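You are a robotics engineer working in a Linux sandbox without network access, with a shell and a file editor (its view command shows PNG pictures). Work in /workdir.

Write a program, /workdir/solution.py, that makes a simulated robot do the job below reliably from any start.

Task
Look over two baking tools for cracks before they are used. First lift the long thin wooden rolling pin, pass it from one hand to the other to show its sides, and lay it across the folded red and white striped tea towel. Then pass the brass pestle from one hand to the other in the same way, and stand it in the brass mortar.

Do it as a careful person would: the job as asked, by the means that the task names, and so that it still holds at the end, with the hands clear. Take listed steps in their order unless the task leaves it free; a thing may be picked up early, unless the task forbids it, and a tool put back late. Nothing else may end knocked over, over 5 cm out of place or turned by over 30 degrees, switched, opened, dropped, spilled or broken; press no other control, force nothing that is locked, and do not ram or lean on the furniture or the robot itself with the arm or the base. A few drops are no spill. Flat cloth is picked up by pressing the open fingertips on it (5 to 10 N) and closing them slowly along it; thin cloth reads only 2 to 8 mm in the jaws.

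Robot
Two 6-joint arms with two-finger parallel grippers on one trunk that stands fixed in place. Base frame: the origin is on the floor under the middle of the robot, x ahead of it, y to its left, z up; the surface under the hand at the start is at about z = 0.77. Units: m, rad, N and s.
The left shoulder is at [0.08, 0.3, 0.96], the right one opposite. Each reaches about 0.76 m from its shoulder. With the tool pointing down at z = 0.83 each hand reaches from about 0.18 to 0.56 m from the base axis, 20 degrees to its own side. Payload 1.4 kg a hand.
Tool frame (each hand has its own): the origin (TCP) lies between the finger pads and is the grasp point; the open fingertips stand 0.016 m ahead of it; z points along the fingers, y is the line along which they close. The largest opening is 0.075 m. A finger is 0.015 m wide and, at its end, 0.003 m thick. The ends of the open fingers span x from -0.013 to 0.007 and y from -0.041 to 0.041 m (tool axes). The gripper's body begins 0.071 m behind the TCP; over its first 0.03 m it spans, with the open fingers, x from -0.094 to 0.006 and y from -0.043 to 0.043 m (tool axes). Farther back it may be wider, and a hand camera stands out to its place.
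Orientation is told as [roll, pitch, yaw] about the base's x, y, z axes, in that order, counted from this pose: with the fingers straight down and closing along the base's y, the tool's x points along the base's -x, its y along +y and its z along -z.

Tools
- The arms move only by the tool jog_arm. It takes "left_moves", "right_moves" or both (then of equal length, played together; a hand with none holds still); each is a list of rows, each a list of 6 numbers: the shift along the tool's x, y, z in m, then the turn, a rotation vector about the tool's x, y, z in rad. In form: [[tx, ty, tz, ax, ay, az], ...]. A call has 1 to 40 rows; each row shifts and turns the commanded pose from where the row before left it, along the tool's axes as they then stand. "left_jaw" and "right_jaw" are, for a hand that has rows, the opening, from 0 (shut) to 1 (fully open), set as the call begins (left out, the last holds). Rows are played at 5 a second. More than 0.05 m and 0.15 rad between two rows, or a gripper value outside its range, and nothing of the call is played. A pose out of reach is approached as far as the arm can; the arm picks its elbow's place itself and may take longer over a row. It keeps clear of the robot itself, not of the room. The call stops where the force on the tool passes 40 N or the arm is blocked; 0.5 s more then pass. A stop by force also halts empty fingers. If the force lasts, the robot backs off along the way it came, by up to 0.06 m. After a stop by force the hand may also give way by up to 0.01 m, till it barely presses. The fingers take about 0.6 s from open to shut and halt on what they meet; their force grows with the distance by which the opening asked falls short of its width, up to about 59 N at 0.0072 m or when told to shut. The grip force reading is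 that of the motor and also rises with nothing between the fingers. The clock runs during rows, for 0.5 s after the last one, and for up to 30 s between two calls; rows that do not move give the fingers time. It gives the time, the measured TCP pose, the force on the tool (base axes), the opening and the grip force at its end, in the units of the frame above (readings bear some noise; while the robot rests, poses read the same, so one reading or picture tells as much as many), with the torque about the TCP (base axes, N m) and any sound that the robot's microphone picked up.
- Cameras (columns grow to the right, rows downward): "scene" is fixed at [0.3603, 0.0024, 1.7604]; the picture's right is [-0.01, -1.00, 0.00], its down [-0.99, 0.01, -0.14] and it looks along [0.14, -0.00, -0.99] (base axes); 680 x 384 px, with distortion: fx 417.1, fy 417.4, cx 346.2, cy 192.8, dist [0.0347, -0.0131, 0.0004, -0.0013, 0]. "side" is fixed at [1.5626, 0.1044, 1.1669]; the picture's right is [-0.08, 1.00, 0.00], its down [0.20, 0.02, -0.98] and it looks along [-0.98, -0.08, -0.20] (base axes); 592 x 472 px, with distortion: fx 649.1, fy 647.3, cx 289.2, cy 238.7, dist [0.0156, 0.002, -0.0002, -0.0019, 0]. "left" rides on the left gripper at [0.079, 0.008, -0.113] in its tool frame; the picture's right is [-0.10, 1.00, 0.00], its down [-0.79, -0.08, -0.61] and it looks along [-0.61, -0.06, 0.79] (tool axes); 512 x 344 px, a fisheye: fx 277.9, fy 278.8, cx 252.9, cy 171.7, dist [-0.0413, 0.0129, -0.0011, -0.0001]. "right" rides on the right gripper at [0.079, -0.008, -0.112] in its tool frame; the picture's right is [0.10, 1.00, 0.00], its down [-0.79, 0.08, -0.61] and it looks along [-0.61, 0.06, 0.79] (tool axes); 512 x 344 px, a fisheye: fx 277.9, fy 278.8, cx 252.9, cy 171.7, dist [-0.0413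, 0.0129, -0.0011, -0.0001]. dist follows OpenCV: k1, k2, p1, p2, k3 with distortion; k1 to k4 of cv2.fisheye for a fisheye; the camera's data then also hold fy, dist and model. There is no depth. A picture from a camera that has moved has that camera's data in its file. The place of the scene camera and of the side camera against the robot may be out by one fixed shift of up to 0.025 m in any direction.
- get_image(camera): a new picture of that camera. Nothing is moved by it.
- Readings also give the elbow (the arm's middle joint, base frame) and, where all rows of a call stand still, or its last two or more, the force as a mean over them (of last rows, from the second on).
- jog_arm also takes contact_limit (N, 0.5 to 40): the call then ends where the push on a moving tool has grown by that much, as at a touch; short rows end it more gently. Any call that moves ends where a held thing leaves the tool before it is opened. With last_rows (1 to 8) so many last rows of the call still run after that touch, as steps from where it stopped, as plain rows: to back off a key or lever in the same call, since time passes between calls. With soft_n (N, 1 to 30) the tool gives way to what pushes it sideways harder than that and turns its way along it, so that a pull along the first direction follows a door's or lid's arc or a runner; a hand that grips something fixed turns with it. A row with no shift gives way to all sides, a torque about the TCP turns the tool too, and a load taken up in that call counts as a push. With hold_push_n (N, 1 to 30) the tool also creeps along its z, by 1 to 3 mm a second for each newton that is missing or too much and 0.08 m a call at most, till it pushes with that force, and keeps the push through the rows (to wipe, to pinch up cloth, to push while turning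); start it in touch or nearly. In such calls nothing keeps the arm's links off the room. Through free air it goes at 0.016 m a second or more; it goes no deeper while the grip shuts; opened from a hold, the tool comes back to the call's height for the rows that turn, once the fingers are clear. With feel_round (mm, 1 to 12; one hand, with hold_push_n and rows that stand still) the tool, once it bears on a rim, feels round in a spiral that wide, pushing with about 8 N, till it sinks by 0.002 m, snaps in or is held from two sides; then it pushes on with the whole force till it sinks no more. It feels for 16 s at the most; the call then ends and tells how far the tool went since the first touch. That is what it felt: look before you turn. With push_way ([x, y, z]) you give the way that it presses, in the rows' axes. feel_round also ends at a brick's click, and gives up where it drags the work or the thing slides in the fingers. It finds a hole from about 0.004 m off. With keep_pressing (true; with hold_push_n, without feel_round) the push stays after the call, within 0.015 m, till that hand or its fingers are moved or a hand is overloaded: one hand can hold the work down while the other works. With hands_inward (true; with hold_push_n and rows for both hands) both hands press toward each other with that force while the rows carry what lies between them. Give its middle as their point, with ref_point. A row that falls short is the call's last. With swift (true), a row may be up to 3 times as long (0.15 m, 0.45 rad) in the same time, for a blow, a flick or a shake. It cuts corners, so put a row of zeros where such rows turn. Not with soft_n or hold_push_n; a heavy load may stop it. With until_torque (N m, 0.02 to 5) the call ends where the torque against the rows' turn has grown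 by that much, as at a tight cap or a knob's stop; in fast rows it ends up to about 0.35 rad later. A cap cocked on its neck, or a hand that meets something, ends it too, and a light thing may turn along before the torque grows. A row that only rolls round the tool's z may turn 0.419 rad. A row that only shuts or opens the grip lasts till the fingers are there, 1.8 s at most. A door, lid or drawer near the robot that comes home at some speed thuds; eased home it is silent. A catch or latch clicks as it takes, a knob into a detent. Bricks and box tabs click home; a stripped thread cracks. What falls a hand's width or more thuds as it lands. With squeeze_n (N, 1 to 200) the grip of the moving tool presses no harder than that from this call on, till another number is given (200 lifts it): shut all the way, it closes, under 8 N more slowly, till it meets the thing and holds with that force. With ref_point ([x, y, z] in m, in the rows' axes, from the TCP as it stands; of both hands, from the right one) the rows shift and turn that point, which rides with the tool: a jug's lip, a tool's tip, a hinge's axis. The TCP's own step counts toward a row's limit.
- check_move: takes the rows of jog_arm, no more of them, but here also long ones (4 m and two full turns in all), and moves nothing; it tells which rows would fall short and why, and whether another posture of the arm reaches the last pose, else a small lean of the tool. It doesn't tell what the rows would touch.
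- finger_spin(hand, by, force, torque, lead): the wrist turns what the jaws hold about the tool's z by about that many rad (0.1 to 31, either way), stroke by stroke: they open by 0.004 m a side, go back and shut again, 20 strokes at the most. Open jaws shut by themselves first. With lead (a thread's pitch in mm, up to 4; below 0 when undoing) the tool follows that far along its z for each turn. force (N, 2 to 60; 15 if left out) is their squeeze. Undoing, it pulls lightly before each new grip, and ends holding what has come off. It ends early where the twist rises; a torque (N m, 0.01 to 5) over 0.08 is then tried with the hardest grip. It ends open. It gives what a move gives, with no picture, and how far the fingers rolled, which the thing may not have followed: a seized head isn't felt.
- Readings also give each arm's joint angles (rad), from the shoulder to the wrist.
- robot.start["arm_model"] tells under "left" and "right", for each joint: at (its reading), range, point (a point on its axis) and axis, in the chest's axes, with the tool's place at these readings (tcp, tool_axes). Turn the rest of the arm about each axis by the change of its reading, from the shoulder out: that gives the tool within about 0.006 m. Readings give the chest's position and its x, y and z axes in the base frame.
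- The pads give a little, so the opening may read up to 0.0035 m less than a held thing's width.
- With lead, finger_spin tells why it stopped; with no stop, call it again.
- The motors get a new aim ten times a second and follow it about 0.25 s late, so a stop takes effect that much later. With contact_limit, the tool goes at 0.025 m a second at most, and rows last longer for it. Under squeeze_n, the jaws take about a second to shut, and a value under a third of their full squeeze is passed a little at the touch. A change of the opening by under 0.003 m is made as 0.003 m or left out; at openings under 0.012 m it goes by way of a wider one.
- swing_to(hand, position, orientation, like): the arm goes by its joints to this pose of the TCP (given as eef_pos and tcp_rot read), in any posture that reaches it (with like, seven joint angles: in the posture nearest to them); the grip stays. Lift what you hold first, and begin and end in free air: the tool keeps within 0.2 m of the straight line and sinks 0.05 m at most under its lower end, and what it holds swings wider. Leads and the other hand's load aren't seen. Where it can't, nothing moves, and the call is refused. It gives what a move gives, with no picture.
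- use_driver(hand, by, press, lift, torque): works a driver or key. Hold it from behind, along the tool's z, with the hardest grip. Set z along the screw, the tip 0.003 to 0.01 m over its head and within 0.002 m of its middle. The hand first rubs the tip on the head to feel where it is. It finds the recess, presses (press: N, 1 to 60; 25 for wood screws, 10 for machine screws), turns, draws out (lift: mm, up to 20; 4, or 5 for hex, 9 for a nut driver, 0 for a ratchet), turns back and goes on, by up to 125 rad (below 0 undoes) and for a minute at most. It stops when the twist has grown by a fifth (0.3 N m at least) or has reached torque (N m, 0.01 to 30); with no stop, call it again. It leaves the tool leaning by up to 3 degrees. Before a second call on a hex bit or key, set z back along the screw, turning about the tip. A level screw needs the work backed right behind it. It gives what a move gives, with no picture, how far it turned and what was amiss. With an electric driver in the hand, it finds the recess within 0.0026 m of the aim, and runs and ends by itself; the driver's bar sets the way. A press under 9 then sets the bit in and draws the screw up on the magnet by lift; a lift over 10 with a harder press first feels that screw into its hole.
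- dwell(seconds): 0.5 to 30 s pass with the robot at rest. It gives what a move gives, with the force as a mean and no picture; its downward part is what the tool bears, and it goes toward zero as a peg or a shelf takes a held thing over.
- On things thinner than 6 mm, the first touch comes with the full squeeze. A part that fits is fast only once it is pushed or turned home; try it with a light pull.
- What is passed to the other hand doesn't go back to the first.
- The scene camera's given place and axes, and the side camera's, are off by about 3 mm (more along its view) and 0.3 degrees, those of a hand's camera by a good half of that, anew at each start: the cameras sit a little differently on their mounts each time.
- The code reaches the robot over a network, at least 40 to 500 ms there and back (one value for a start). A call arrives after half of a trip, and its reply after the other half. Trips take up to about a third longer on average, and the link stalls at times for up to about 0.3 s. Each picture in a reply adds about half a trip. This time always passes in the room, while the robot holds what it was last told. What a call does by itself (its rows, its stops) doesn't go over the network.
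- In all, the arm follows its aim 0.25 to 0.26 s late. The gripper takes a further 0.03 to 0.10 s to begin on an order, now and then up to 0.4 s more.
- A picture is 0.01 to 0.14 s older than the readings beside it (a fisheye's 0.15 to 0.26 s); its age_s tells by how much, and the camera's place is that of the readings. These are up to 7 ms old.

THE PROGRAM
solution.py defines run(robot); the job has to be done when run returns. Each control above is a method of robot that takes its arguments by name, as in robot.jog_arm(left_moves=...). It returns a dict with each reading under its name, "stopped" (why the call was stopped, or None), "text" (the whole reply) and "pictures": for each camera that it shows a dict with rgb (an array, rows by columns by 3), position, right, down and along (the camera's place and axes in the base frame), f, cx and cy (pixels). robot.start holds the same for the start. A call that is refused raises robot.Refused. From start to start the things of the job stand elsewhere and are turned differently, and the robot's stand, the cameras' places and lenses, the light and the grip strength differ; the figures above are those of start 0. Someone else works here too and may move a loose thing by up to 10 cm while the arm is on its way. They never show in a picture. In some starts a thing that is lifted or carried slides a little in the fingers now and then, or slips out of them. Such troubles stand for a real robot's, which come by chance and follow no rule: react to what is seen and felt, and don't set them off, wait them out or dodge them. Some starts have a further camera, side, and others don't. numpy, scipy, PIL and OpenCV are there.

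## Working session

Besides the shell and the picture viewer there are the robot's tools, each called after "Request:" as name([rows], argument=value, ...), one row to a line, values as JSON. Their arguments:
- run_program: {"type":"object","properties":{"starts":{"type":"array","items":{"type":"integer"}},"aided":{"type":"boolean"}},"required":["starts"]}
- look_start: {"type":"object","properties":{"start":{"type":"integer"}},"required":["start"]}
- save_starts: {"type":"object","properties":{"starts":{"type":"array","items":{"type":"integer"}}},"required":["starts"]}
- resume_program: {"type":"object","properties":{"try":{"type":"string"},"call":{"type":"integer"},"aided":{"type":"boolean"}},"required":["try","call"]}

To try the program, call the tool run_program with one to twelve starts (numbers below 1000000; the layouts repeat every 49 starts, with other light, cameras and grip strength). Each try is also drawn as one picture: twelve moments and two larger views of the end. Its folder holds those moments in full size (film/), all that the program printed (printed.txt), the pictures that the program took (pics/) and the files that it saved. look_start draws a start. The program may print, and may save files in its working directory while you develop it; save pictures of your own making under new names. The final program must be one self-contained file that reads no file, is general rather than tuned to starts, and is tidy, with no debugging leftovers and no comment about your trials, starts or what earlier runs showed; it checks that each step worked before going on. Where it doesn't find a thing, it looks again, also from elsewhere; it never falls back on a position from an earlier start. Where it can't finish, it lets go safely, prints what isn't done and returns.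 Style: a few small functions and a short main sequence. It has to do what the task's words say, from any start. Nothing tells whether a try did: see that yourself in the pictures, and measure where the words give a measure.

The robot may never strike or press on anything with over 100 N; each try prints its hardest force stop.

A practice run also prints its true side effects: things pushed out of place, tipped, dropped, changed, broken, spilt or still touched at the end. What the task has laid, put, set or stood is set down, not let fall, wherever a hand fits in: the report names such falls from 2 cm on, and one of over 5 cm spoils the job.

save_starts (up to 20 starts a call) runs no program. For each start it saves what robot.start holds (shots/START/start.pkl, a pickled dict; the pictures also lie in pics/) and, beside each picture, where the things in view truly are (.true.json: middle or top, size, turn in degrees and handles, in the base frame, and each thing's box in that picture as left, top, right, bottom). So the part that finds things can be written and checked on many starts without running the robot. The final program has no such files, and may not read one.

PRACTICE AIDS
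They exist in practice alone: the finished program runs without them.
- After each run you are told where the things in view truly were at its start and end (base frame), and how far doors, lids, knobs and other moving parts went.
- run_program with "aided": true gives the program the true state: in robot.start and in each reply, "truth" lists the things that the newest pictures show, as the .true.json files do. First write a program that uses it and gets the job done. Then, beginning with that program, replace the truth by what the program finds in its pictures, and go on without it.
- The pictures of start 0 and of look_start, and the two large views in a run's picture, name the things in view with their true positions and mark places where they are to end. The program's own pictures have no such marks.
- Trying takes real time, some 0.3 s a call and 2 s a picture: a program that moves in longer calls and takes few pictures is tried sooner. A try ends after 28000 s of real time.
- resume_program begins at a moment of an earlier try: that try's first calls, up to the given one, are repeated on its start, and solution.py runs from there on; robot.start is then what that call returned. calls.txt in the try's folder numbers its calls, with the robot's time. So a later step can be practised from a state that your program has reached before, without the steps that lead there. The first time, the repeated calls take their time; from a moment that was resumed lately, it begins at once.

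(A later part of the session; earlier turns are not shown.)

```bash
cd /workdir && cat src/e_act.py
```

```text
# ---------------------------------------------------------------- moving and looking

PARKED = np.array([0.495, -0.179, 2.024, 1.057, 0.368, 0.973])
GIVE = np.array([0.0, 0.0125, 0.0125, 0.07, 0.07, 0.07])
FRICTION = np.array([0.004, 0.01, 0.012, 0.006, 0.005, 0.004])
STILL = [0.0] * 6


class Work:
    """The robot, with what is known of its arms and the table."""

    def __init__(self, robot):
        self.robot, self.table, self.receivers = robot, Table(), {}
        self.arms = left, right = Arm("left", robot.start), Arm("right", robot.start)
        left.other, right.other = right, left
        self.lattice = find_lattice(View(robot.start["pictures"]["scene"]))
        for arm in self.arms:
            self.view(arm.hand, robot.start)

    def holder(self):
        return next((arm for arm in self.arms if arm.load), None)

    def call(self, **arguments):
        """Jog the arms, and see that they were not stopped and still hold their load."""
        try:
            reply = self.robot.jog_arm(**arguments)
        except self.robot.Refused as refusal:
            raise Trouble(refusal)
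        for arm in self.arms:
            arm.read(reply)
            if arm.hand + "_moves" in arguments and (reply["stopped"] or "as far as the arm can" in reply["text"]):
                arm.aim = arm.as_read(arm.joints)
        for arm in self.arms:
            if arm.load and (arm.gap < 0.008 or f"({arm.hand} hand): the held thing left" in reply["text"]):
                shape, arm.load = arm.load[0], None
                raise Trouble(f"the {shape.name} slipped out of the {arm.hand} hand")
        if reply["stopped"]:
            raise Trouble(reply["stopped"])

    def jog(self, arm, places, axes, speed=1.0, gap=None):
        """Command the tool through these poses, given as the robot reads them."""
        places, axes = np.vstack([arm.aim[0], places]), np.vstack([[arm.aim[1]], axes])
        steps = np.maximum(length(np.diff(places, axis=0)) / 0.04, length(twist(back(axes[:-1]) @ axes[1:])) / 0.12)
        marks = np.r_[0, np.cumsum(steps + 1e-6)] / speed
        times = np.linspace(0, marks[-1], int(marks[-1]) + 2)
        places = vector(*[np.interp(times, marks, column) for column in places.T])
        axes = Slerp(marks, Rotation.from_matrix(axes))(times).as_matrix()
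        rows = np.c_[apply(back(axes[:-1]), np.diff(places, axis=0)), twist(back(axes[:-1]) @ axes[1:])].tolist() + [STILL]
        arm.aim, jaw = (places[-1], axes[-1]), {} if gap is None else {arm.hand + "_jaw": gap / JAWS}
        for first in range(0, len(rows), 40):
            self.call(**{arm.hand + "_moves": rows[first:first + 40]}, **jaw)

    def follow(self, arm, path, speed=1.0, gap=None):
        """Follow a joint path, aiming ahead by the joints' friction and the sag under the load."""
        lead = FRICTION * np.tanh(np.gradient(path, axis=0) * len(path) / 0.03)
        if arm.load:
            shape, grip = arm.load
            middle, axis = carried(grip, arm.tool(path[:, None] + 1e-3 * np.r_[np.zeros((1, 6)), np.eye(6)]))
            height = (middle + shape.balance * axis)[..., 2]
            lead += GIVE * shape.weight * (height[:, 1:] - height[:, :1]) / 1e-3
        self.jog(arm, *arm.as_read(path + lead), speed * (0.75 if arm.load else 1), gap)

    def travel(self, arm, goal, gap=None):
        if abs(goal - arm.joints).max() > 0.03 or gap:
            self.follow(arm, plan_route(self.table, arm, goal), gap=gap)

    def park(self, arm):
        self.travel(arm, PARKED * [arm.side, 1, 1, 1, arm.side, arm.side], JAWS)

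    def slide(self, arm, goal, tolerance=0.004, speed=0.5):
        """Take the tool straight to where the joints `goal` have it, and make up what it lags."""
        (start, begin), (end, finish) = arm.tool(), arm.tool(goal)
        t = np.linspace(0, 1, 9)[:, None]
        path = arm.reach(start + t * (end - start), spin(t * twist(finish @ begin.T)) @ begin)
        self.follow(arm, np.where(np.isfinite(path), path, arm.joints + t * (goal - arm.joints)), speed)
        for _ in range(3):
            (place, axes), (end, finish) = arm.as_read(arm.joints), arm.as_read(goal)
            if length(place - end) < tolerance and length(twist(finish @ axes.T)) < 6 * tolerance:
                break
            self.jog(arm, [arm.aim[0] + end - place], [finish @ axes.T @ arm.aim[1]], speed)

    def jaws(self, arm, gap):
        self.call(**{arm.hand + "_moves": [STILL] * 5, arm.hand + "_jaw": gap / JAWS})

    def withdraw(self, arm, distance=0.09):
        self.slide(arm, plan_way(self.table, arm, arm.joints, arm.gap, arm.load, distance), 0.015)

    def view(self, camera, reply=None):
        """A picture from its true place, with the arms masked; a hand's also corrects its arm."""
        view = View((reply or self.robot.get_image(camera=camera))["pictures"][camera])
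        for arm in self.arms:
            if arm.hand == camera:
                (read, read_axes), (place, axes) = arm.as_read(arm.joints), arm.tool()
                view.carry(read, place - read, axes @ read_axes.T)
                fix = self.lattice and register(view, self.lattice, place, max(0.06 / (1 + len(arm.fixes)), 0.015))
                if fix:
                    shift, turn, covariance = fix
                    view.carry(place, shift, turn)
                    arm.learn(place + shift, turn @ axes, covariance)
        view.hidden |= view.covered(np.vstack([arm.balls(arm.joints, arm.gap) for arm in self.arms]) + [0, 0, 0, 0.003])
        return view

    def look(self, *arms):
        return [self.view(camera) for camera in [arm.hand for arm in arms] + ["scene"]][::-1]

    def find(self, views, shapes):
        """Find these things anew; returns those that are not to be seen."""
        poses = self.table.poses
        for shape in shapes:
            poses.pop(shape, None)
        for shape in shapes:
            pose = find_towel(views) if shape is TOWEL else find_resting(shape, views, poses)
            if shape is PESTLE and MORTAR in poses and pose is None:
                pose = find_standing(views, poses)
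            if pose is not None:
                poses[shape] = pose
        return [shape for shape in shapes if shape not in poses]

    def survey(self):
        """Park the empty hands and find all that is not held, if need be from further places."""
        free, held = [arm for arm in self.arms if not arm.load], [arm.load[0] for arm in self.arms if arm.load]
        for arm in self.arms:
            if strain(self.table, arm, arm.joints[None], arm.gap, arm.load, arm.other.body())[0] > 3:
                self.withdraw(arm, 0.07)
        for arm in free:
            self.park(arm)
        self.lattice = self.lattice or find_lattice(self.view("scene"))
        if not self.lattice:
            raise Trouble("the tablecloth is not to be seen")
        views = self.look(*self.arms)
        missing = self.find(views, [shape for shape in (TOWEL, MORTAR, PIN, PESTLE) if shape not in held])
        if not held:
            self.table.chart(views, self.lattice)
        for ahead, aside in ((0.65, 0.05), (0.45, 0.0), (0.6, 0.3)):
            for arm in free:
                if missing:
                    self.travel(arm, plan_watch(self.table, arm, np.array([ahead, aside * arm.side, TABLE]), AHEAD))
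                    missing = self.find(self.look(arm), missing)
                    self.park(arm)
        if missing:
            raise Trouble(f"the {missing[0].name} is not to be seen")


# ---------------------------------------------------------------- the steps

def check_grip(work, arm, views):
    """See how the rod really lies in the fingers."""
    (shape, grip), tool = arm.load, arm.tool()
    pose, match = fit(shape, carried(grip, tool), [0.015, 0.002, 0.015, 0.02, 0.15, 0.02], views, work.table.poses, tool[1])
    if match > 0.6:
        arm.load = shape, in_hand(pose, tool)


def check_place(work, shape, views):
    """Find a resting thing again; returns how far it is from where it was."""
    poses, before = work.table.poses, work.table.poses[shape]
    pose, match = (None, 0) if shape is TOWEL else fit(shape, before, RESTING, views, poses)
    if match > 0.7 and length(pose[0] - before[0]) < 0.015:
        poses[shape] = pose
    elif work.find(views, [shape]):
        raise Trouble(f"the {shape.name} is no longer to be seen")
    return length(poses[shape][0] - before[0])


def approach(work, arm, plan, look):
    """Wait short of the planned joints and look, until the plan holds; returns its joints."""
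    moved = np.inf
    for _ in range(5):
        cost, goal = plan()[:2]
        if cost > BLOCKED:
            raise Trouble(f"the place is out of the {arm.hand} hand's reach")
        short = plan_way(work.table, arm, goal, arm.gap if arm.load else OPENING, arm.load, 0.09)
        if moved < 0.015 and abs(short - arm.joints).max() < 0.35:
            work.slide(arm, short, 0.008)
            return goal
        work.travel(arm, short, None if arm.load else OPENING)
        moved = look()
    raise Trouble("the things keep moving")


def clasp(work, arm, shape, pose):
    work.jaws(arm, 0.0)
    if not 0.012 < arm.gap < 0.034:
        work.jaws(arm, OPENING)
        raise Trouble(f"the {arm.hand} hand missed the {shape.name}")
    middle, axis = in_hand(pose, arm.tool())
    arm.load = shape, (middle * [1, 0, 1], unit(axis * [1, 0, 1]))


def choose_grasp(work, shape):
    """The arm and the grips for lifting a rod. One that has been passed stays with its receiver."""
    table, receiver = work.table, work.receivers.get(shape)
    for grips in ([PUTTING_GRIPS[shape]] if shape is PESTLE else []) + [LIFTING_GRIPS[shape]]:
        if receiver and plan_take(table, receiver, shape, *grips)[0] < BLOCKED:
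            return receiver, grips
    work.receivers.pop(shape, None)
    rest = table.without(shape)
    return min(work.arms, key=lambda arm: plan_take(table, arm, shape, *grips)[0] + plan_goal(rest, arm.other, shape)[0]), grips


def lift(work, shape):
    arm, grips = choose_grasp(work, shape)
    goal = approach(work, arm, lambda: plan_take(work.table, arm, shape, *grips),
                    lambda: check_place(work, shape, work.look(arm)))
    work.slide(arm, goal, 0.0025)
    clasp(work, arm, shape, work.table.poses[shape])
    del work.table.poses[shape]
    work.withdraw(arm, 0.11)


def hand_over(work, giver):
    table, taker, (shape, (middle, axis)) = work.table, giver.other, giver.load
    if shape is PIN and middle @ axis < 0:
        giver.load = shape, (middle, -axis)
    grip = plan_goal(table, taker, shape)[2]
    giving, taking = plan_meeting(table, giver, grip)
    work.travel(giver, giving)

    def short_by(distance):
        place, axes = holding(grip, carried(giver.load[1], giver.tool()), taker.tool(taking)[1][:, 2])
        joints = taker.reach(place - distance * axes[:, 2], axes)
        if strain(table, taker, joints[None], OPENING, None, giver.body())[0] > BLOCKED:
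            raise Trouble(f"the {taker.hand} hand cannot get at the {shape.name}")
        return joints

    work.travel(taker, short_by(0.07), OPENING)
    check_grip(work, giver, work.look(giver, taker))
    work.slide(taker, short_by(0.06), 0.006)
    work.slide(taker, short_by(0.0), 0.003)
    clasp(work, taker, shape, carried(giver.load[1], giver.tool()))
    giver.load, work.receivers[shape] = None, taker
    work.jaws(giver, OPENING)
    work.withdraw(giver, 0.08)
    work.park(giver)


def touch_down(work, arm, goal):
    """Stop just above the goal, then let the arm slacken so that the support takes the weight."""
    place, axes = arm.tool(goal)
    above = arm.reach(place + 0.005 * UP, axes)
    work.slide(arm, np.where(np.isfinite(above), above, goal), 0.003)
    height = arm.tool()[0][2] - place[2]
    place, axes = arm.as_read(arm.joints)
    work.jog(arm, [place - (height + 0.007) * UP], [axes], 0.1)


def release(work, arm):
    shape, grip = arm.load
    work.table.poses[shape], arm.load = carried(grip, arm.tool()), None
    work.jaws(arm, OPENING)
    work.withdraw(arm)


def lay_aside(work, arm):
    """Lay the load on a free part of the table."""
    (shape, grip), table = arm.load, work.table
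    centre = np.array([0.5, 0.1 * arm.side, TABLE])
    plan = plan_put(table, arm, shape, *lying_at(table, arm, shape, centre, 0.25), grip)
    touch_down(work, arm, approach(work, arm, lambda: plan, lambda: 0.0))
    release(work, arm)


def put(work, arm):
    shape, table, watcher = arm.load[0], work.table, arm.other
    target = TOWEL if shape is PIN else MORTAR

    def look():
        point = (table.poses[target][0] + carried(arm.load[1], arm.tool())[0]) / 2
        work.travel(watcher, plan_watch(table, watcher, point, arm.tool()[1][:, 1]), JAWS)
        views = work.look(arm, watcher)
        check_grip(work, arm, views)
        return check_place(work, target, views)

    if plan_goal(table, arm, shape, arm.load[1])[0] > BLOCKED:
        return lay_aside(work, arm)
    touch_down(work, arm, approach(work, arm, lambda: plan_goal(table, arm, shape, arm.load[1]), look))
    if check_place(work, target, work.look(arm, watcher)) > (0.03 if shape is PIN else 0.015):
        raise Trouble(f"the {target.name} has moved")
    release(work, arm)


def undone(work):
    """The tools that have not yet been passed and put in their places."""
    poses = work.table.poses
    placed = {PIN: PIN in poses and TOWEL in poses and on_towel(poses[PIN][0], poses[TOWEL], 0.035),
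              PESTLE: PESTLE in poses and poses[PESTLE][1][2] > 0.6}
    return [shape for shape in placed if not (placed[shape] and shape in work.receivers)]


def attempt(step, *arguments):
    try:
        return step(*arguments)
    except Trouble as trouble:
        print("Trouble:", trouble)


def advance(work):
    """Look round and take the next tool as far as it will go; returns whether all is done."""
    work.survey()
    if not work.holder():
        if not undone(work):
            return True
        lift(work, undone(work)[0])
    if work.holder() is not work.receivers.get(work.holder().load[0]):
        hand_over(work, work.holder())
    put(work, work.holder())


def run(robot):
    work = Work(robot)
    if any(attempt(advance, work) for _ in range(12)):
        return
    if work.holder():
        attempt(lay_aside, work, work.holder())
    attempt(work.survey)
    for shape in undone(work):
        print(f"Not done: the {shape.name} has not been passed over and put in its place.")
```

```bash
cd /workdir && cat tools/devtail.py tools/build.py tools/rp.py tools/lp.py tools/t_see.py tools/t_plan.py tools/mk_tables.py tools/lib.py
```

```text
# ================================================================ development only
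import pickle as _pk, time as _tm, traceback as _tb
np.set_printoptions(precision=1, suppress=True, linewidth=200)
_N = {PIN: 'thin rolling pin', PESTLE: 'brass pestle', MORTAR: 'brass mortar', TOWEL: 'folded tea towel'}
_S = dict(log=[], n=0, truth={}, ref=None, t=0.0, work=None, out=[])


def _say(*a):
    _S['out'].append(f"[{_S['n']:3d} {_S['t']:5.1f}] " + ' '.join(str(x) for x in a))


class _Proxy:
    def __init__(s, robot):
        s.robot, s.start, s.Refused = robot, robot.start, robot.Refused
        s.note(robot.start)
        _S['log'].append(dict(kind='start', reply=robot.start))

    def note(s, r):
        _S['t'] = r.get('time', _S['t'])
        t = r.get('truth') or []
        for x in (t['things'] if isinstance(t, dict) else t):
            _S['truth'][x['name']] = x

    def jog_arm(s, **k):
        r = s.robot.jog_arm(**k); _S['n'] += 1; s.note(r); w = _S['work']
        _S['log'].append(dict(kind='jog', n=_S['n'], args=k, reply={a: b for a, b in r.items() if a != 'pictures'},
                              aim=[a.aim for a in w.arms], err=[a.error.copy() for a in w.arms],
                              load=[a.load and (a.load[0].name, a.load[1]) for a in w.arms]))
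        if r['stopped'] or 'as far' in r['text'] or 'sound' in r['text'].lower() or 'thud' in r['text']:
            _say('!!', r['text'].split('time:')[0][:300].replace('\n', ' '), r.get('sound'))
        return r

    def get_image(s, **k):
        r = s.robot.get_image(**k); _S['n'] += 1; s.note(r); w = _S['work']
        _S['log'].append(dict(kind='pic', n=_S['n'], args=k, reply=r, err=[a.error.copy() for a in w.arms],
                              joints=[a.joints.copy() for a in w.arms], gap=[a.gap for a in w.arms],
                              load=[a.load and (a.load[0].name, a.load[1]) for a in w.arms],
                              poses={a.name: b for a, b in w.table.poses.items()}))
        return r


def _cmp(shape, pose):
    t = _S['truth'].get(_N[shape])
    o = f"{shape.name[:3]}{(pose[0] * 1000).round().astype(int)}"
    if shape is not MORTAR:
        o += f"h{np.degrees(np.arctan2(pose[1][1], pose[1][0])):.0f} s{np.degrees(np.arcsin(pose[1][2].clip(-1, 1))):.1f}"
    if t is None:
        return o
    if _S['ref'] is None and shape is MORTAR:
        _S['ref'] = (pose[0] - t['centre']) * [1, 1, 0]
    return o + f" err{(pose[0] - t['centre'] - (0 if _S['ref'] is None else _S['ref'])) * 1000} tilt{t['tilt']}"


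def _wrap(owner, name, after):
    f = getattr(owner, name) if owner else globals()[name]

    def g(*a, **k):
        r = f(*a, **k); o = after(r, *a, **k)
        if o: _say(name, o)
        return r
    setattr(owner, name, g) if owner else globals().__setitem__(name, g)


def _grip(g):
    m, a = g; c = m - (m @ a) * a
    return f"st{-(m @ a) * 1000:.0f} ln{np.degrees(np.arctan2(a[2] * -np.sign(a[0]), abs(a[0]))):.1f} w{-np.sign(a[0]):.0f} off{c * 1000}"


def _held(r, w, arm, *a):
    return f"{arm.hand} gap{arm.gap * 1000:.1f} {_grip(arm.load[1])} " + _cmp(arm.load[0], carried(arm.load[1], arm.tool())) if arm.load else None


def _force(arm):
    return np.array([x for x in _S['log'] if x['kind'] == 'jog'][-1]['reply'][arm.hand + '_force'])


_wrap(Work, 'find', lambda r, w, v, shapes: ' | '.join(_cmp(s, w.table.poses[s]) if s in w.table.poses else 'NO ' + s.name for s in sorted(shapes, key=lambda s: s is not MORTAR)))
_wrap(None, 'register', lambda r, *a: 'none' if r is None else f"{r[0] * 1000}{np.degrees(twist(r[1]))}")
_wrap(None, 'check_grip', _held)
_wrap(None, 'clasp', _held)
_wrap(None, 'fit', lambda r, shape, pose, spread, views, *a: f"{shape.name[:3]} m{r[1]:.2f}" if r[1] < 0.8 and shape is not PESTLE or len(a) > 1 else None)
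_wrap(None, 'check_place', lambda r, w, shape, v: f"{r * 1000:.1f} " + _cmp(shape, w.table.poses[shape]))
_wrap(Work, 'slide', lambda r, w, arm, goal, *a: f"{arm.hand} miss{(arm.tool()[0] - arm.tool(goal)[0]) * 1000}{np.degrees(twist(arm.tool()[1] @ arm.tool(goal)[1].T))} F{_force(arm)}")
_wrap(None, 'touch_down', lambda r, w, arm, goal: f"miss{(arm.tool()[0] - arm.tool(goal)[0]) * 1000} F{_force(arm)} " + _held(r, w, arm))
_wrap(None, 'plan_route', lambda r, t, arm, goal: f"{arm.hand} to{(arm.tool(goal)[0] * 1000).round()} worst{strain(t, arm, r[1:-1], arm.gap, arm.load, arm.other.body()).max():.1f}")
_wrap(None, 'plan_take', lambda r, t, arm, shape, *a: f"{arm.hand} {r[0]:.1f}")
_wrap(None, 'plan_goal', lambda r, t, arm, shape, *a: f"{arm.hand} {r[0]:.1f} {_grip(r[2])}")
_init, _print = Work.__init__, print


def _work_init(w, robot):
    _S['work'] = w; _init(w, robot)


def print(*a):
    _say(*a); _print(f"[{_S['n']}]", *a)


Work.__init__, _run = _work_init, run


def run(robot):
    t0 = _tm.process_time()
    try:
        _run(_Proxy(robot))
    except Exception:
        print(_tb.format_exc())
    finally:
        _print('calls', _S['n'], 'time', _S['t'], 'cpu', round(_tm.process_time() - t0))
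        open('dev.txt', 'w').write('\n'.join(_S['out']) + '\n')
        _pk.dump(_S['log'], open('log.pkl', 'wb'))
import sys
src=''.join(open('/workdir/src/'+f).read() for f in ('a_head.py','b_kin.py','c_see.py','d_plan.py','e_act.py'))
open('/workdir/tools/sol.py','w').write(src)
if len(sys.argv)>1: open('/workdir/solution.py','w').write(src+(open('/workdir/tools/devtail.py').read() if sys.argv[1]=='dev' else ''))
# replay helpers: rebuild the views of a logged look
import sys,pickle; sys.path.insert(0,'/workdir/tools')
from sol import *
np.set_printoptions(precision=1,suppress=True,linewidth=200)
SH={s.name:s for s in (PIN,PESTLE,MORTAR,TOWEL)}
N={PIN:'thin rolling pin',PESTLE:'brass pestle',MORTAR:'brass mortar',TOWEL:'folded tea towel'}
class R: pass
_c={}
def logof(run):
    if run not in _c:
        _c.clear(); log=pickle.load(open(f'/workdir/runs/{run}/log.pkl','rb')); r=R(); r.start=log[0]['reply']; _c[run]=log,Work(r)
    return _c[run]
def looks(run):
    log,_=logof(run); out=[]; cur=[]
    for e in log[1:]:
        if e['kind']=='pic':
            cur.append(e['n'])
            if e['args']['camera']=='scene': out.append(cur); cur=[]
        else: cur=[]
    return out
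def replay(run,ns):
    log,w=logof(run); views=[]; truth={}
    for n in ns:
        e=[x for x in log if x.get('n')==n][0]
        for a,q,g,er,ld in zip(w.arms,e['joints'],e['gap'],e['err'],e['load']):
            a.joints,a.gap,a.error,a.load=q,g,er,ld and (SH[ld[0]],ld[1]); a.fixes=a.fixes[:1]
        learn=Arm.learn; Arm.learn=lambda *a: None
        views.append(w.view(e['args']['camera'],e['reply'])); views[-1].rgb=e['reply']['pictures'][e['args']['camera']]['rgb']; Arm.learn=learn
        w.table.poses={SH[k]:v for k,v in e['poses'].items()}
        t=e['reply'].get('truth') or []
        for x in (t['things'] if isinstance(t,dict) else t): truth[x['name']]=x
    return w,views[::-1],truth
def top(v,z=TABLE): return np.dstack([v.from_above(v.rgb[...,k],z) for k in (2,1,0)])[::-1,::-1].astype(np.uint8)
def grey(m): return cv2.cvtColor(((m.clip(-1,1)+1)*127).astype(np.uint8)[::-1,::-1],cv2.COLOR_GRAY2BGR)
def save(name,rows,sc=1): cv2.imwrite(f'/workdir/view/{name}.png',cv2.resize(np.vstack([np.hstack(r) for r in rows]),None,fx=sc,fy=sc,interpolation=cv2.INTER_AREA))
# lp.py run out cols scale n1 n2 ... : montage of logged pictures
import sys,pickle,cv2,numpy as np
log=pickle.load(open(f'/workdir/runs/{sys.argv[1]}/log.pkl','rb')); cols=int(sys.argv[3]); sc=float(sys.argv[4]); ims=[]
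for n in map(int,sys.argv[5:]):
    e=[x for x in log if x.get('n')==n][0]; c=e['args']['camera']; im=e['reply']['pictures'][c]['rgb'][...,::-1].copy()
    im=cv2.resize(im,None,fx=sc,fy=sc,interpolation=cv2.INTER_CUBIC); cv2.putText(im,f'{n} {c}',(4,16),0,0.6,(0,255,0),2); ims.append(im)
H=max(i.shape[0] for i in ims); W=max(i.shape[1] for i in ims); o=np.zeros((-(-len(ims)//cols)*H,cols*W,3),np.uint8)
for k,i in enumerate(ims): o[k//cols*H:k//cols*H+i.shape[0],k%cols*W:k%cols*W+i.shape[1]]=i
cv2.imwrite('/workdir/view/'+sys.argv[2]+'.png',o)
import sys,time; sys.path.insert(0,'tools')
from lib import load,truth,tool
from sol import *
np.set_printoptions(precision=1,suppress=True,linewidth=200)
N={PIN:'thin rolling pin',PESTLE:'brass pestle',MORTAR:'brass mortar',TOWEL:'folded tea towel'}
class R: pass
for s in range(int(sys.argv[1]),int(sys.argv[2])):
    r=R(); r.start=st=load(s); t=truth(s); t0=time.time(); w=Work(r)
    r.get_image=lambda camera: st
    views=[w.view('scene')]; t1=time.time()
    miss=w.find(views,[TOWEL,MORTAR,PIN,PESTLE]); P=w.table.poses
    ref=(P[MORTAR][0]-t[N[MORTAR]]['centre'])[:2]*1000 if MORTAR in P else np.zeros(2)
    o=f'{s:2d} M{ref} '
    for sh,off in((PIN,0),(PESTLE,-97.4),(TOWEL,0)):
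        if sh not in P: o+=' NONE '+sh.name; continue
        p=P[sh]; e=np.degrees(np.arctan2(p[1][1],p[1][0]))-t[N[sh]]['yaw']-off; m={PIN:180,PESTLE:360,TOWEL:90}[sh]; e=(e+m/2)%m-m/2
        o+=f" {sh.name[:3]}{(p[0]-t[N[sh]]['centre'])[:2]*1000-ref} {e:.1f}"
    t2=time.time()
    for a in w.arms:
        v=w.view(a.hand)
        if a.fixes:
            (p,Rr),(p0,R0)=a.fixes[0][1:],a.as_read(a.joints)
            o+=f" {a.hand[0]}{(p-p0)*1000-[*ref,0]}{np.degrees(twist(Rr@R0.T))}"
        else: o+=' -'
    print(o,f'{t1-t0:.1f} {t2-t1:.1f} {time.time()-t2:.1f}s',flush=True)
import sys,time,pickle; sys.path.insert(0,'tools')
from lib import load
from sol import *
np.set_printoptions(precision=2,suppress=True,linewidth=200)
SH={s.name:s for s in (PIN,PESTLE,MORTAR,TOWEL)}
def setup(s):
    d=pickle.load(open(f'shots/{s}/table.pkl','rb')); st=load(s)
    T=Table(); T.poses={SH[k]:v for k,v in d['poses'].items()}; T.clutter=d['true']; T.edge=d['edge']
    L,R=Arm('left',st),Arm('right',st); L.other,R.other=R,L
    for a,e in zip((L,R),d['err']): a.joints=PARKED*[a.side,1,1,1,a.side,a.side]; a.error=e
    return T,L,R
def desc(g):
    m,a=g; st=-(m@a); return f"st{st*1000:.0f} ln{np.degrees(np.arcsin(abs(a[2])*np.sign(-a[0]*a[2]))):.0f} w{-np.sign(a[0]):.0f}"
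def room(T,a,q,gap,load=None,partner=None):
    b=a.balls(q,gap); r=T.room(b)
    return r[:-2*len(FINGER)].min()*1000, np.minimum(q-LIMITS[0],LIMITS[1]-q).min()
if __name__=='__main__':
  for s in map(int,sys.argv[1:]):
    T,L,R=setup(s)
    for sh in (PIN,PESTLE):
        t0=time.time()
        for a in (L,R): a.joints=PARKED*[a.side,1,1,1,a.side,a.side]; a.load=None; a.gap=.075
        take={a:plan_take(T,a,sh,*LIFTING_GRIPS[sh]) for a in (L,R)}; pose=T.poses.pop(sh)
        goal={a:plan_goal(T,a,sh) for a in (L,R)}
        g=min((L,R),key=lambda a:take[a][0]+goal[a.other][0]); k=g.other
        o=f"{s:2d} {sh.name[:3]} take {take[L][0]:.0f}/{take[R][0]:.0f} goal {goal[L][0]:.0f}/{goal[R][0]:.0f} {g.hand[0]}"
        try:
            g.joints=take[g][1]; grip=in_hand(pose,g.tool()); g.gap=.02
            if sh is PIN and grip[0]@grip[1]<0: grip=grip[0],-grip[1]
            g.load=sh,grip; o+=' | '+desc(grip)+' r%.0f sl%.2f'%room(T,g,g.joints,OPENING)
            g.joints=plan_way(T,g,g.joints,g.gap,g.load,0.11)
            c,q,grip2=goal[k]; o+=' | '+desc(grip2)+' r%.0f sl%.2f'%room(T,k,q,OPENING)
            gv,tk=plan_meeting(T,g,grip2); p,ax=carried(grip,g.tool(gv))
            o+=f" | meet {p} {ax} gap{apart(g.balls(gv,.02),k.balls(tk,OPENING)).min()*1000:.0f} sl{room(T,g,gv,.02)[1]:.2f},{room(T,k,tk,.02)[1]:.2f}"
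            plan_route(T,g,gv); g.joints=gv; g.load=None; k.joints=tk; k.load=sh,grip2; k.gap=.02; g.gap=OPENING
            g.joints=plan_way(T,g,g.joints,g.gap,None,0.08); pk=PARKED*[g.side,1,1,1,g.side,g.side]; plan_route(T,g,pk); g.joints=pk
            sq=plan_way(T,k,q,.02,k.load,.09); plan_route(T,k,sq)
            T.poses[sh]=carried(grip2,k.tool(q)); o+=f" | put{T.poses[sh][0]-T.poses[TOWEL if sh is PIN else MORTAR][0]}{T.poses[sh][1]}"
        except Trouble as e: o+=' TROUBLE '+str(e)
        print(o,f'{time.time()-t0:.0f}s',flush=True)
# cache of poses and charts per layout (from the start pictures, poses replaced by truth)
import sys,time,pickle; sys.path.insert(0,'tools')
from lib import load,truth
from sol import *
N={PIN:'thin rolling pin',PESTLE:'brass pestle',MORTAR:'brass mortar',TOWEL:'folded tea towel'}
class R: pass
for s in range(int(sys.argv[1]),int(sys.argv[2])):
    r=R(); r.start=st=load(s); t=truth(s); w=Work(r); r.get_image=lambda camera: st
    views=w.look(*w.arms); w.find(views[:1],[MORTAR]); P=w.table.poses
    ref=(P[MORTAR][0]-t[N[MORTAR]]['centre'])*[1,1,0]
    for sh,off in((PIN,0),(PESTLE,-97.4),(TOWEL,0)):
        P[sh]=(np.r_[(t[N[sh]]['centre']+ref)[:2],TABLE+sh.height],level(np.radians(t[N[sh]]['yaw']+off)))
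    t0=time.time(); w.table.chart(views,w.lattice); print(s,round(time.time()-t0,2),end='; ')
    # true clutter, as the arms hide much at the start
    pts=vector(GRID[...,0],GRID[...,1],TABLE); occ=np.zeros(GRID.shape[:2],bool)
    for c in ('scene','left','right','side'):
        try: things=json.load(open(f'shots/{s}/pics/000_{c}.true.json'))['things'] if (json:=__import__('json')) else 0
        except FileNotFoundError: continue
        for x in things:
            if x['name'] in N.values() or 'size' not in x or x['foot_top_z'][0]<0.7: continue
            d=abs((pts-x['centre']-ref)@frame(level(np.radians(x['yaw'])),UP))
            occ|=(d[...,0]<x['size'][0]/2)&(d[...,1]<x['size'][1]/2)
    true=(distance_transform_edt(~occ)-distance_transform_edt(occ))*CELL-0.01
    pickle.dump(dict(poses={k.name:v for k,v in P.items()},clutter=w.table.clutter,edge=w.table.edge,true=true,ref=ref,err=[a.error for a in w.arms]),open(f'shots/{s}/table.pkl','wb'))
    im=st['pictures']['scene']['rgb']; top=np.dstack([views[0].from_above(im[...,k],TABLE) for k in (2,1,0)])
    top[(abs(w.table.clutter)<0.002)]=(0,0,255); top[abs(w.table.edge)<0.002]=(255,0,0)
    cv2.imwrite(f'view/chart{s}.png',top[::-1,::-1])
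import numpy as np, cv2, pickle, json
from scipy.spatial.transform import Rotation as Rot
DOWN=np.diag([-1.,1,-1])
def load(s): return pickle.load(open(f'/workdir/shots/{s}/start.pkl','rb'))
def truth(s,cams=('side','left','right','scene')):
    d={}
    for c in cams:
        for x in json.load(open(f'/workdir/shots/{s}/pics/000_{c}.true.json'))['things']: d[x['name']]=x
    return d
def tool(r,h):
    return np.array(r[h+'_eef_pos']), Rot.from_euler('xyz',r[h+'_tcp_rot']).as_matrix()@DOWN
def camR(p): return np.array([p['right'],p['down'],p['along']]).T
def project(p,P):
    c=(np.asarray(P)-p['position'])@camR(p)
    x,y,z=c[...,0],c[...,1],c[...,2]; d=p['dist']
    if p['model']=='fisheye':
        r=np.hypot(x,y)+1e-12; t=np.arctan2(r,z); t2=t*t
        s=t*(1+t2*(d[0]+t2*(d[1]+t2*(d[2]+t2*d[3]))))/r
        u,v=x*s,y*s
    else:
        x,y=x/z,y/z; r2=x*x+y*y; k=1+r2*(d[0]+r2*(d[1]+r2*d[4]))
        u=x*k+2*d[2]*x*y+d[3]*(r2+2*x*x); v=y*k+d[2]*(r2+2*y*y)+2*d[3]*x*y
    return np.stack([u*p['f']+p['cx'],v*p['fy']+p['cy']],-1)
class Arm:
    def __init__(s,start,h):
        m=start['arm_model'][h]; k=[0,1,3,4,5,6]
        s.at=np.array(m['at'])[k]; s.lo,s.hi=np.array(m['range'])[k].T
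        s.pt=np.array(m['point'])[k]+start['chest position']; s.ax=np.array(m['axis'])[k]; s.ax/=np.linalg.norm(s.ax,axis=1)[:,None]
        s.tcp=np.array(m['tcp'])+start['chest position']; s.R0=Rot.from_matrix(np.array(m['tool_axes']).T).as_matrix()
    def fk(s,q):
        R=np.eye(3); t=np.zeros(3); pts=[];axs=[]
        for i in range(6):
            pts.append(R@s.pt[i]+t); axs.append(R@s.ax[i])
            Ri=cv2.Rodrigues(s.ax[i]*(q[i]-s.at[i]))[0]
            t=t+R@(s.pt[i]-Ri@s.pt[i]); R=R@Ri
        return R@s.tcp+t,R@s.R0,np.array(pts),np.array(axs)
def rays(p,uv):
    uv=np.asarray(uv,float).reshape(-1,1,2); K=np.array([[p['f'],0,p['cx']],[0,p['fy'],p['cy']],[0,0,1]])
    if p['model']=='fisheye':
        x=(uv[:,0]-[p['cx'],p['cy']])/[p['f'],p['fy']]; td=np.linalg.norm(x,axis=1)+1e-12; t=td.copy(); d=p['dist']
        for _ in range(8):
            t2=t*t; t=td/(1+t2*(d[0]+t2*(d[1]+t2*(d[2]+t2*d[3]))))
        c=np.c_[x*(np.sin(t)/td)[:,None],np.cos(t)]
    else:
        x=cv2.undistortPoints(uv,K,np.array(p['dist']))[:,0]; c=np.c_[x,np.ones(len(x))]; c/=np.linalg.norm(c,axis=1)[:,None]
    return c@camR(p).T
def onplane(p,uv,z=0.77):
    r=rays(p,uv); return p['position']+r*((z-p['position'][2])/r[:,2])[:,None]
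def dots(p,z=0.77):
    im=cv2.GaussianBlur(p['rgb'].astype(np.float32),(0,0),0.7)+8
    red=np.log(im[...,0]/im[...,1])-0.6*np.maximum(np.log(im[...,1]/im[...,2]),0)
    k=cv2.getStructuringElement(cv2.MORPH_ELLIPSE,(31,31) if p['model']=='fisheye' else (13,13))
    top=cv2.morphologyEx(red,cv2.MORPH_TOPHAT,k)
    n,lab,st,cen=cv2.connectedComponentsWithStats((top>0.25).astype(np.uint8))
    out=[]
    for i in range(1,n):
        x,y,w,h,a=st[i]
        if a<6 or a>900 or x==0 or y==0 or x+w==im.shape[1] or y+h==im.shape[0]: continue
        yy,xx=np.nonzero(lab[y:y+h,x:x+w]==i); uv=np.c_[xx+x,yy+y]
        r=rays(p,uv)
        if r[:,2].max()>-0.12: continue
        P=onplane(p,uv,z)[:,:2]; ev=np.sqrt(np.maximum(np.linalg.eigvalsh(np.cov(P.T)),0))*4
        if ev[0]<0.007 or ev[1]>0.026 or ev[1]>2.2*ev[0]: continue
        wt=top[uv[:,1],uv[:,0]]-0.2
        out.append((uv*wt[:,None]).sum(0)/wt.sum())
    return np.array(out).reshape(-1,2)
def lattice(P):
    from scipy.spatial import cKDTree
    d,i=cKDTree(P).query(P,5); v=(P[i[:,1:]]-P[:,None]).reshape(-1,2); L=np.linalg.norm(v,axis=1); a=np.median(d[:,1:3])
    v=v[abs(L-a)<0.1*a]; th=np.angle(np.exp(4j*np.arctan2(v[:,1],v[:,0])).mean())/4
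    z=P[:,0]+1j*P[:,1]; w=a*np.exp(1j*th); c=np.median(P,0); best=None
    for o in z[np.argsort(abs(z-(c[0]+1j*c[1])))[:8]]:
        ww=w
        for rad in (0.2,0.35,0.6,2):
            g=(z-o)/ww; k=np.round(g); m=(abs(g-k)<0.1)&(abs(z-o)<rad)
            if m.sum()<3: break
            ww,o=np.linalg.lstsq(np.c_[k[m],np.ones(m.sum())],z[m],rcond=None)[0]
        if best is None or m.sum()>best[0]: best=(m.sum(),ww,o,abs(z[m]-(k[m]*ww+o)).std(),m)
    return best
from scipy.optimize import least_squares
def moved(p,x,c):
    "camera turned by x[3:] about c and shifted by x[:3]"
    R=Rot.from_rotvec(x[3:6]).as_matrix(); q=dict(p)
    q['position']=c+R@(p['position']-c)+x[:3]
    for k in('right','down','along'): q[k]=R@p[k]
    return q
def fit_hand(p,tcp,w,o,z=0.77,shift=(0,0),verbose=False):
    uv=dots(p,z); P=onplane(p,uv,z); near=np.linalg.norm(P-p['position'],axis=1)<0.6; uv=uv[near]
    if len(uv)<6: return None
    r0=rays(p,uv); best=[]
    def hit(x):
        R=Rot.from_rotvec(x[3:6]).as_matrix(); c=tcp+R@(p['position']-tcp)+x[:3]; r=r0@R.T
        P=c+r*((z-c[2])/np.minimum(r[:,2],-0.02))[:,None]; return c,r,P
    def nodes(P):
        k=np.round((P[:,0]+1j*P[:,1]-o)/w)*w+o; return np.c_[k.real,k.imag,np.full(len(k),z)]
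    rng=np.random.default_rng(0)
    for t in range(40):
        x=np.r_[shift,0,0,0,0]+rng.normal(size=6)*[.008,.008,.005,.04,.04,.04]*(t>0)
        for rad in (0.25,0.3,0.4,0.6,0.6):
            c,r,P=hit(x); N=nodes(P); d=np.linalg.norm(N-c,axis=1); m=d<max(rad,np.sort(d)[4]+1e-6)
            def res(x):
                c,r,_=hit(x); e=N[m]-c; e/=np.linalg.norm(e,axis=1)[:,None]
                return np.r_[((e-r[m])*280).ravel(),(x[:3]-np.r_[shift,0])/0.02,x[3:]/0.1]
            x=least_squares(res,x,loss='soft_l1',f_scale=1.5,max_nfev=8).x
        c,r,P=hit(x); e=nodes(P)-c; e/=np.linalg.norm(e,axis=1)[:,None]; e=np.linalg.norm(e-r,axis=1)*280
        best.append(((e<2).sum()-np.linalg.norm(x[:2]-shift)*20,x,np.median(e),len(uv)))
        if (e<2).mean()>0.75 and np.linalg.norm(x[:2]-shift)<0.035: break
    return max(best,key=lambda b:b[0])
```

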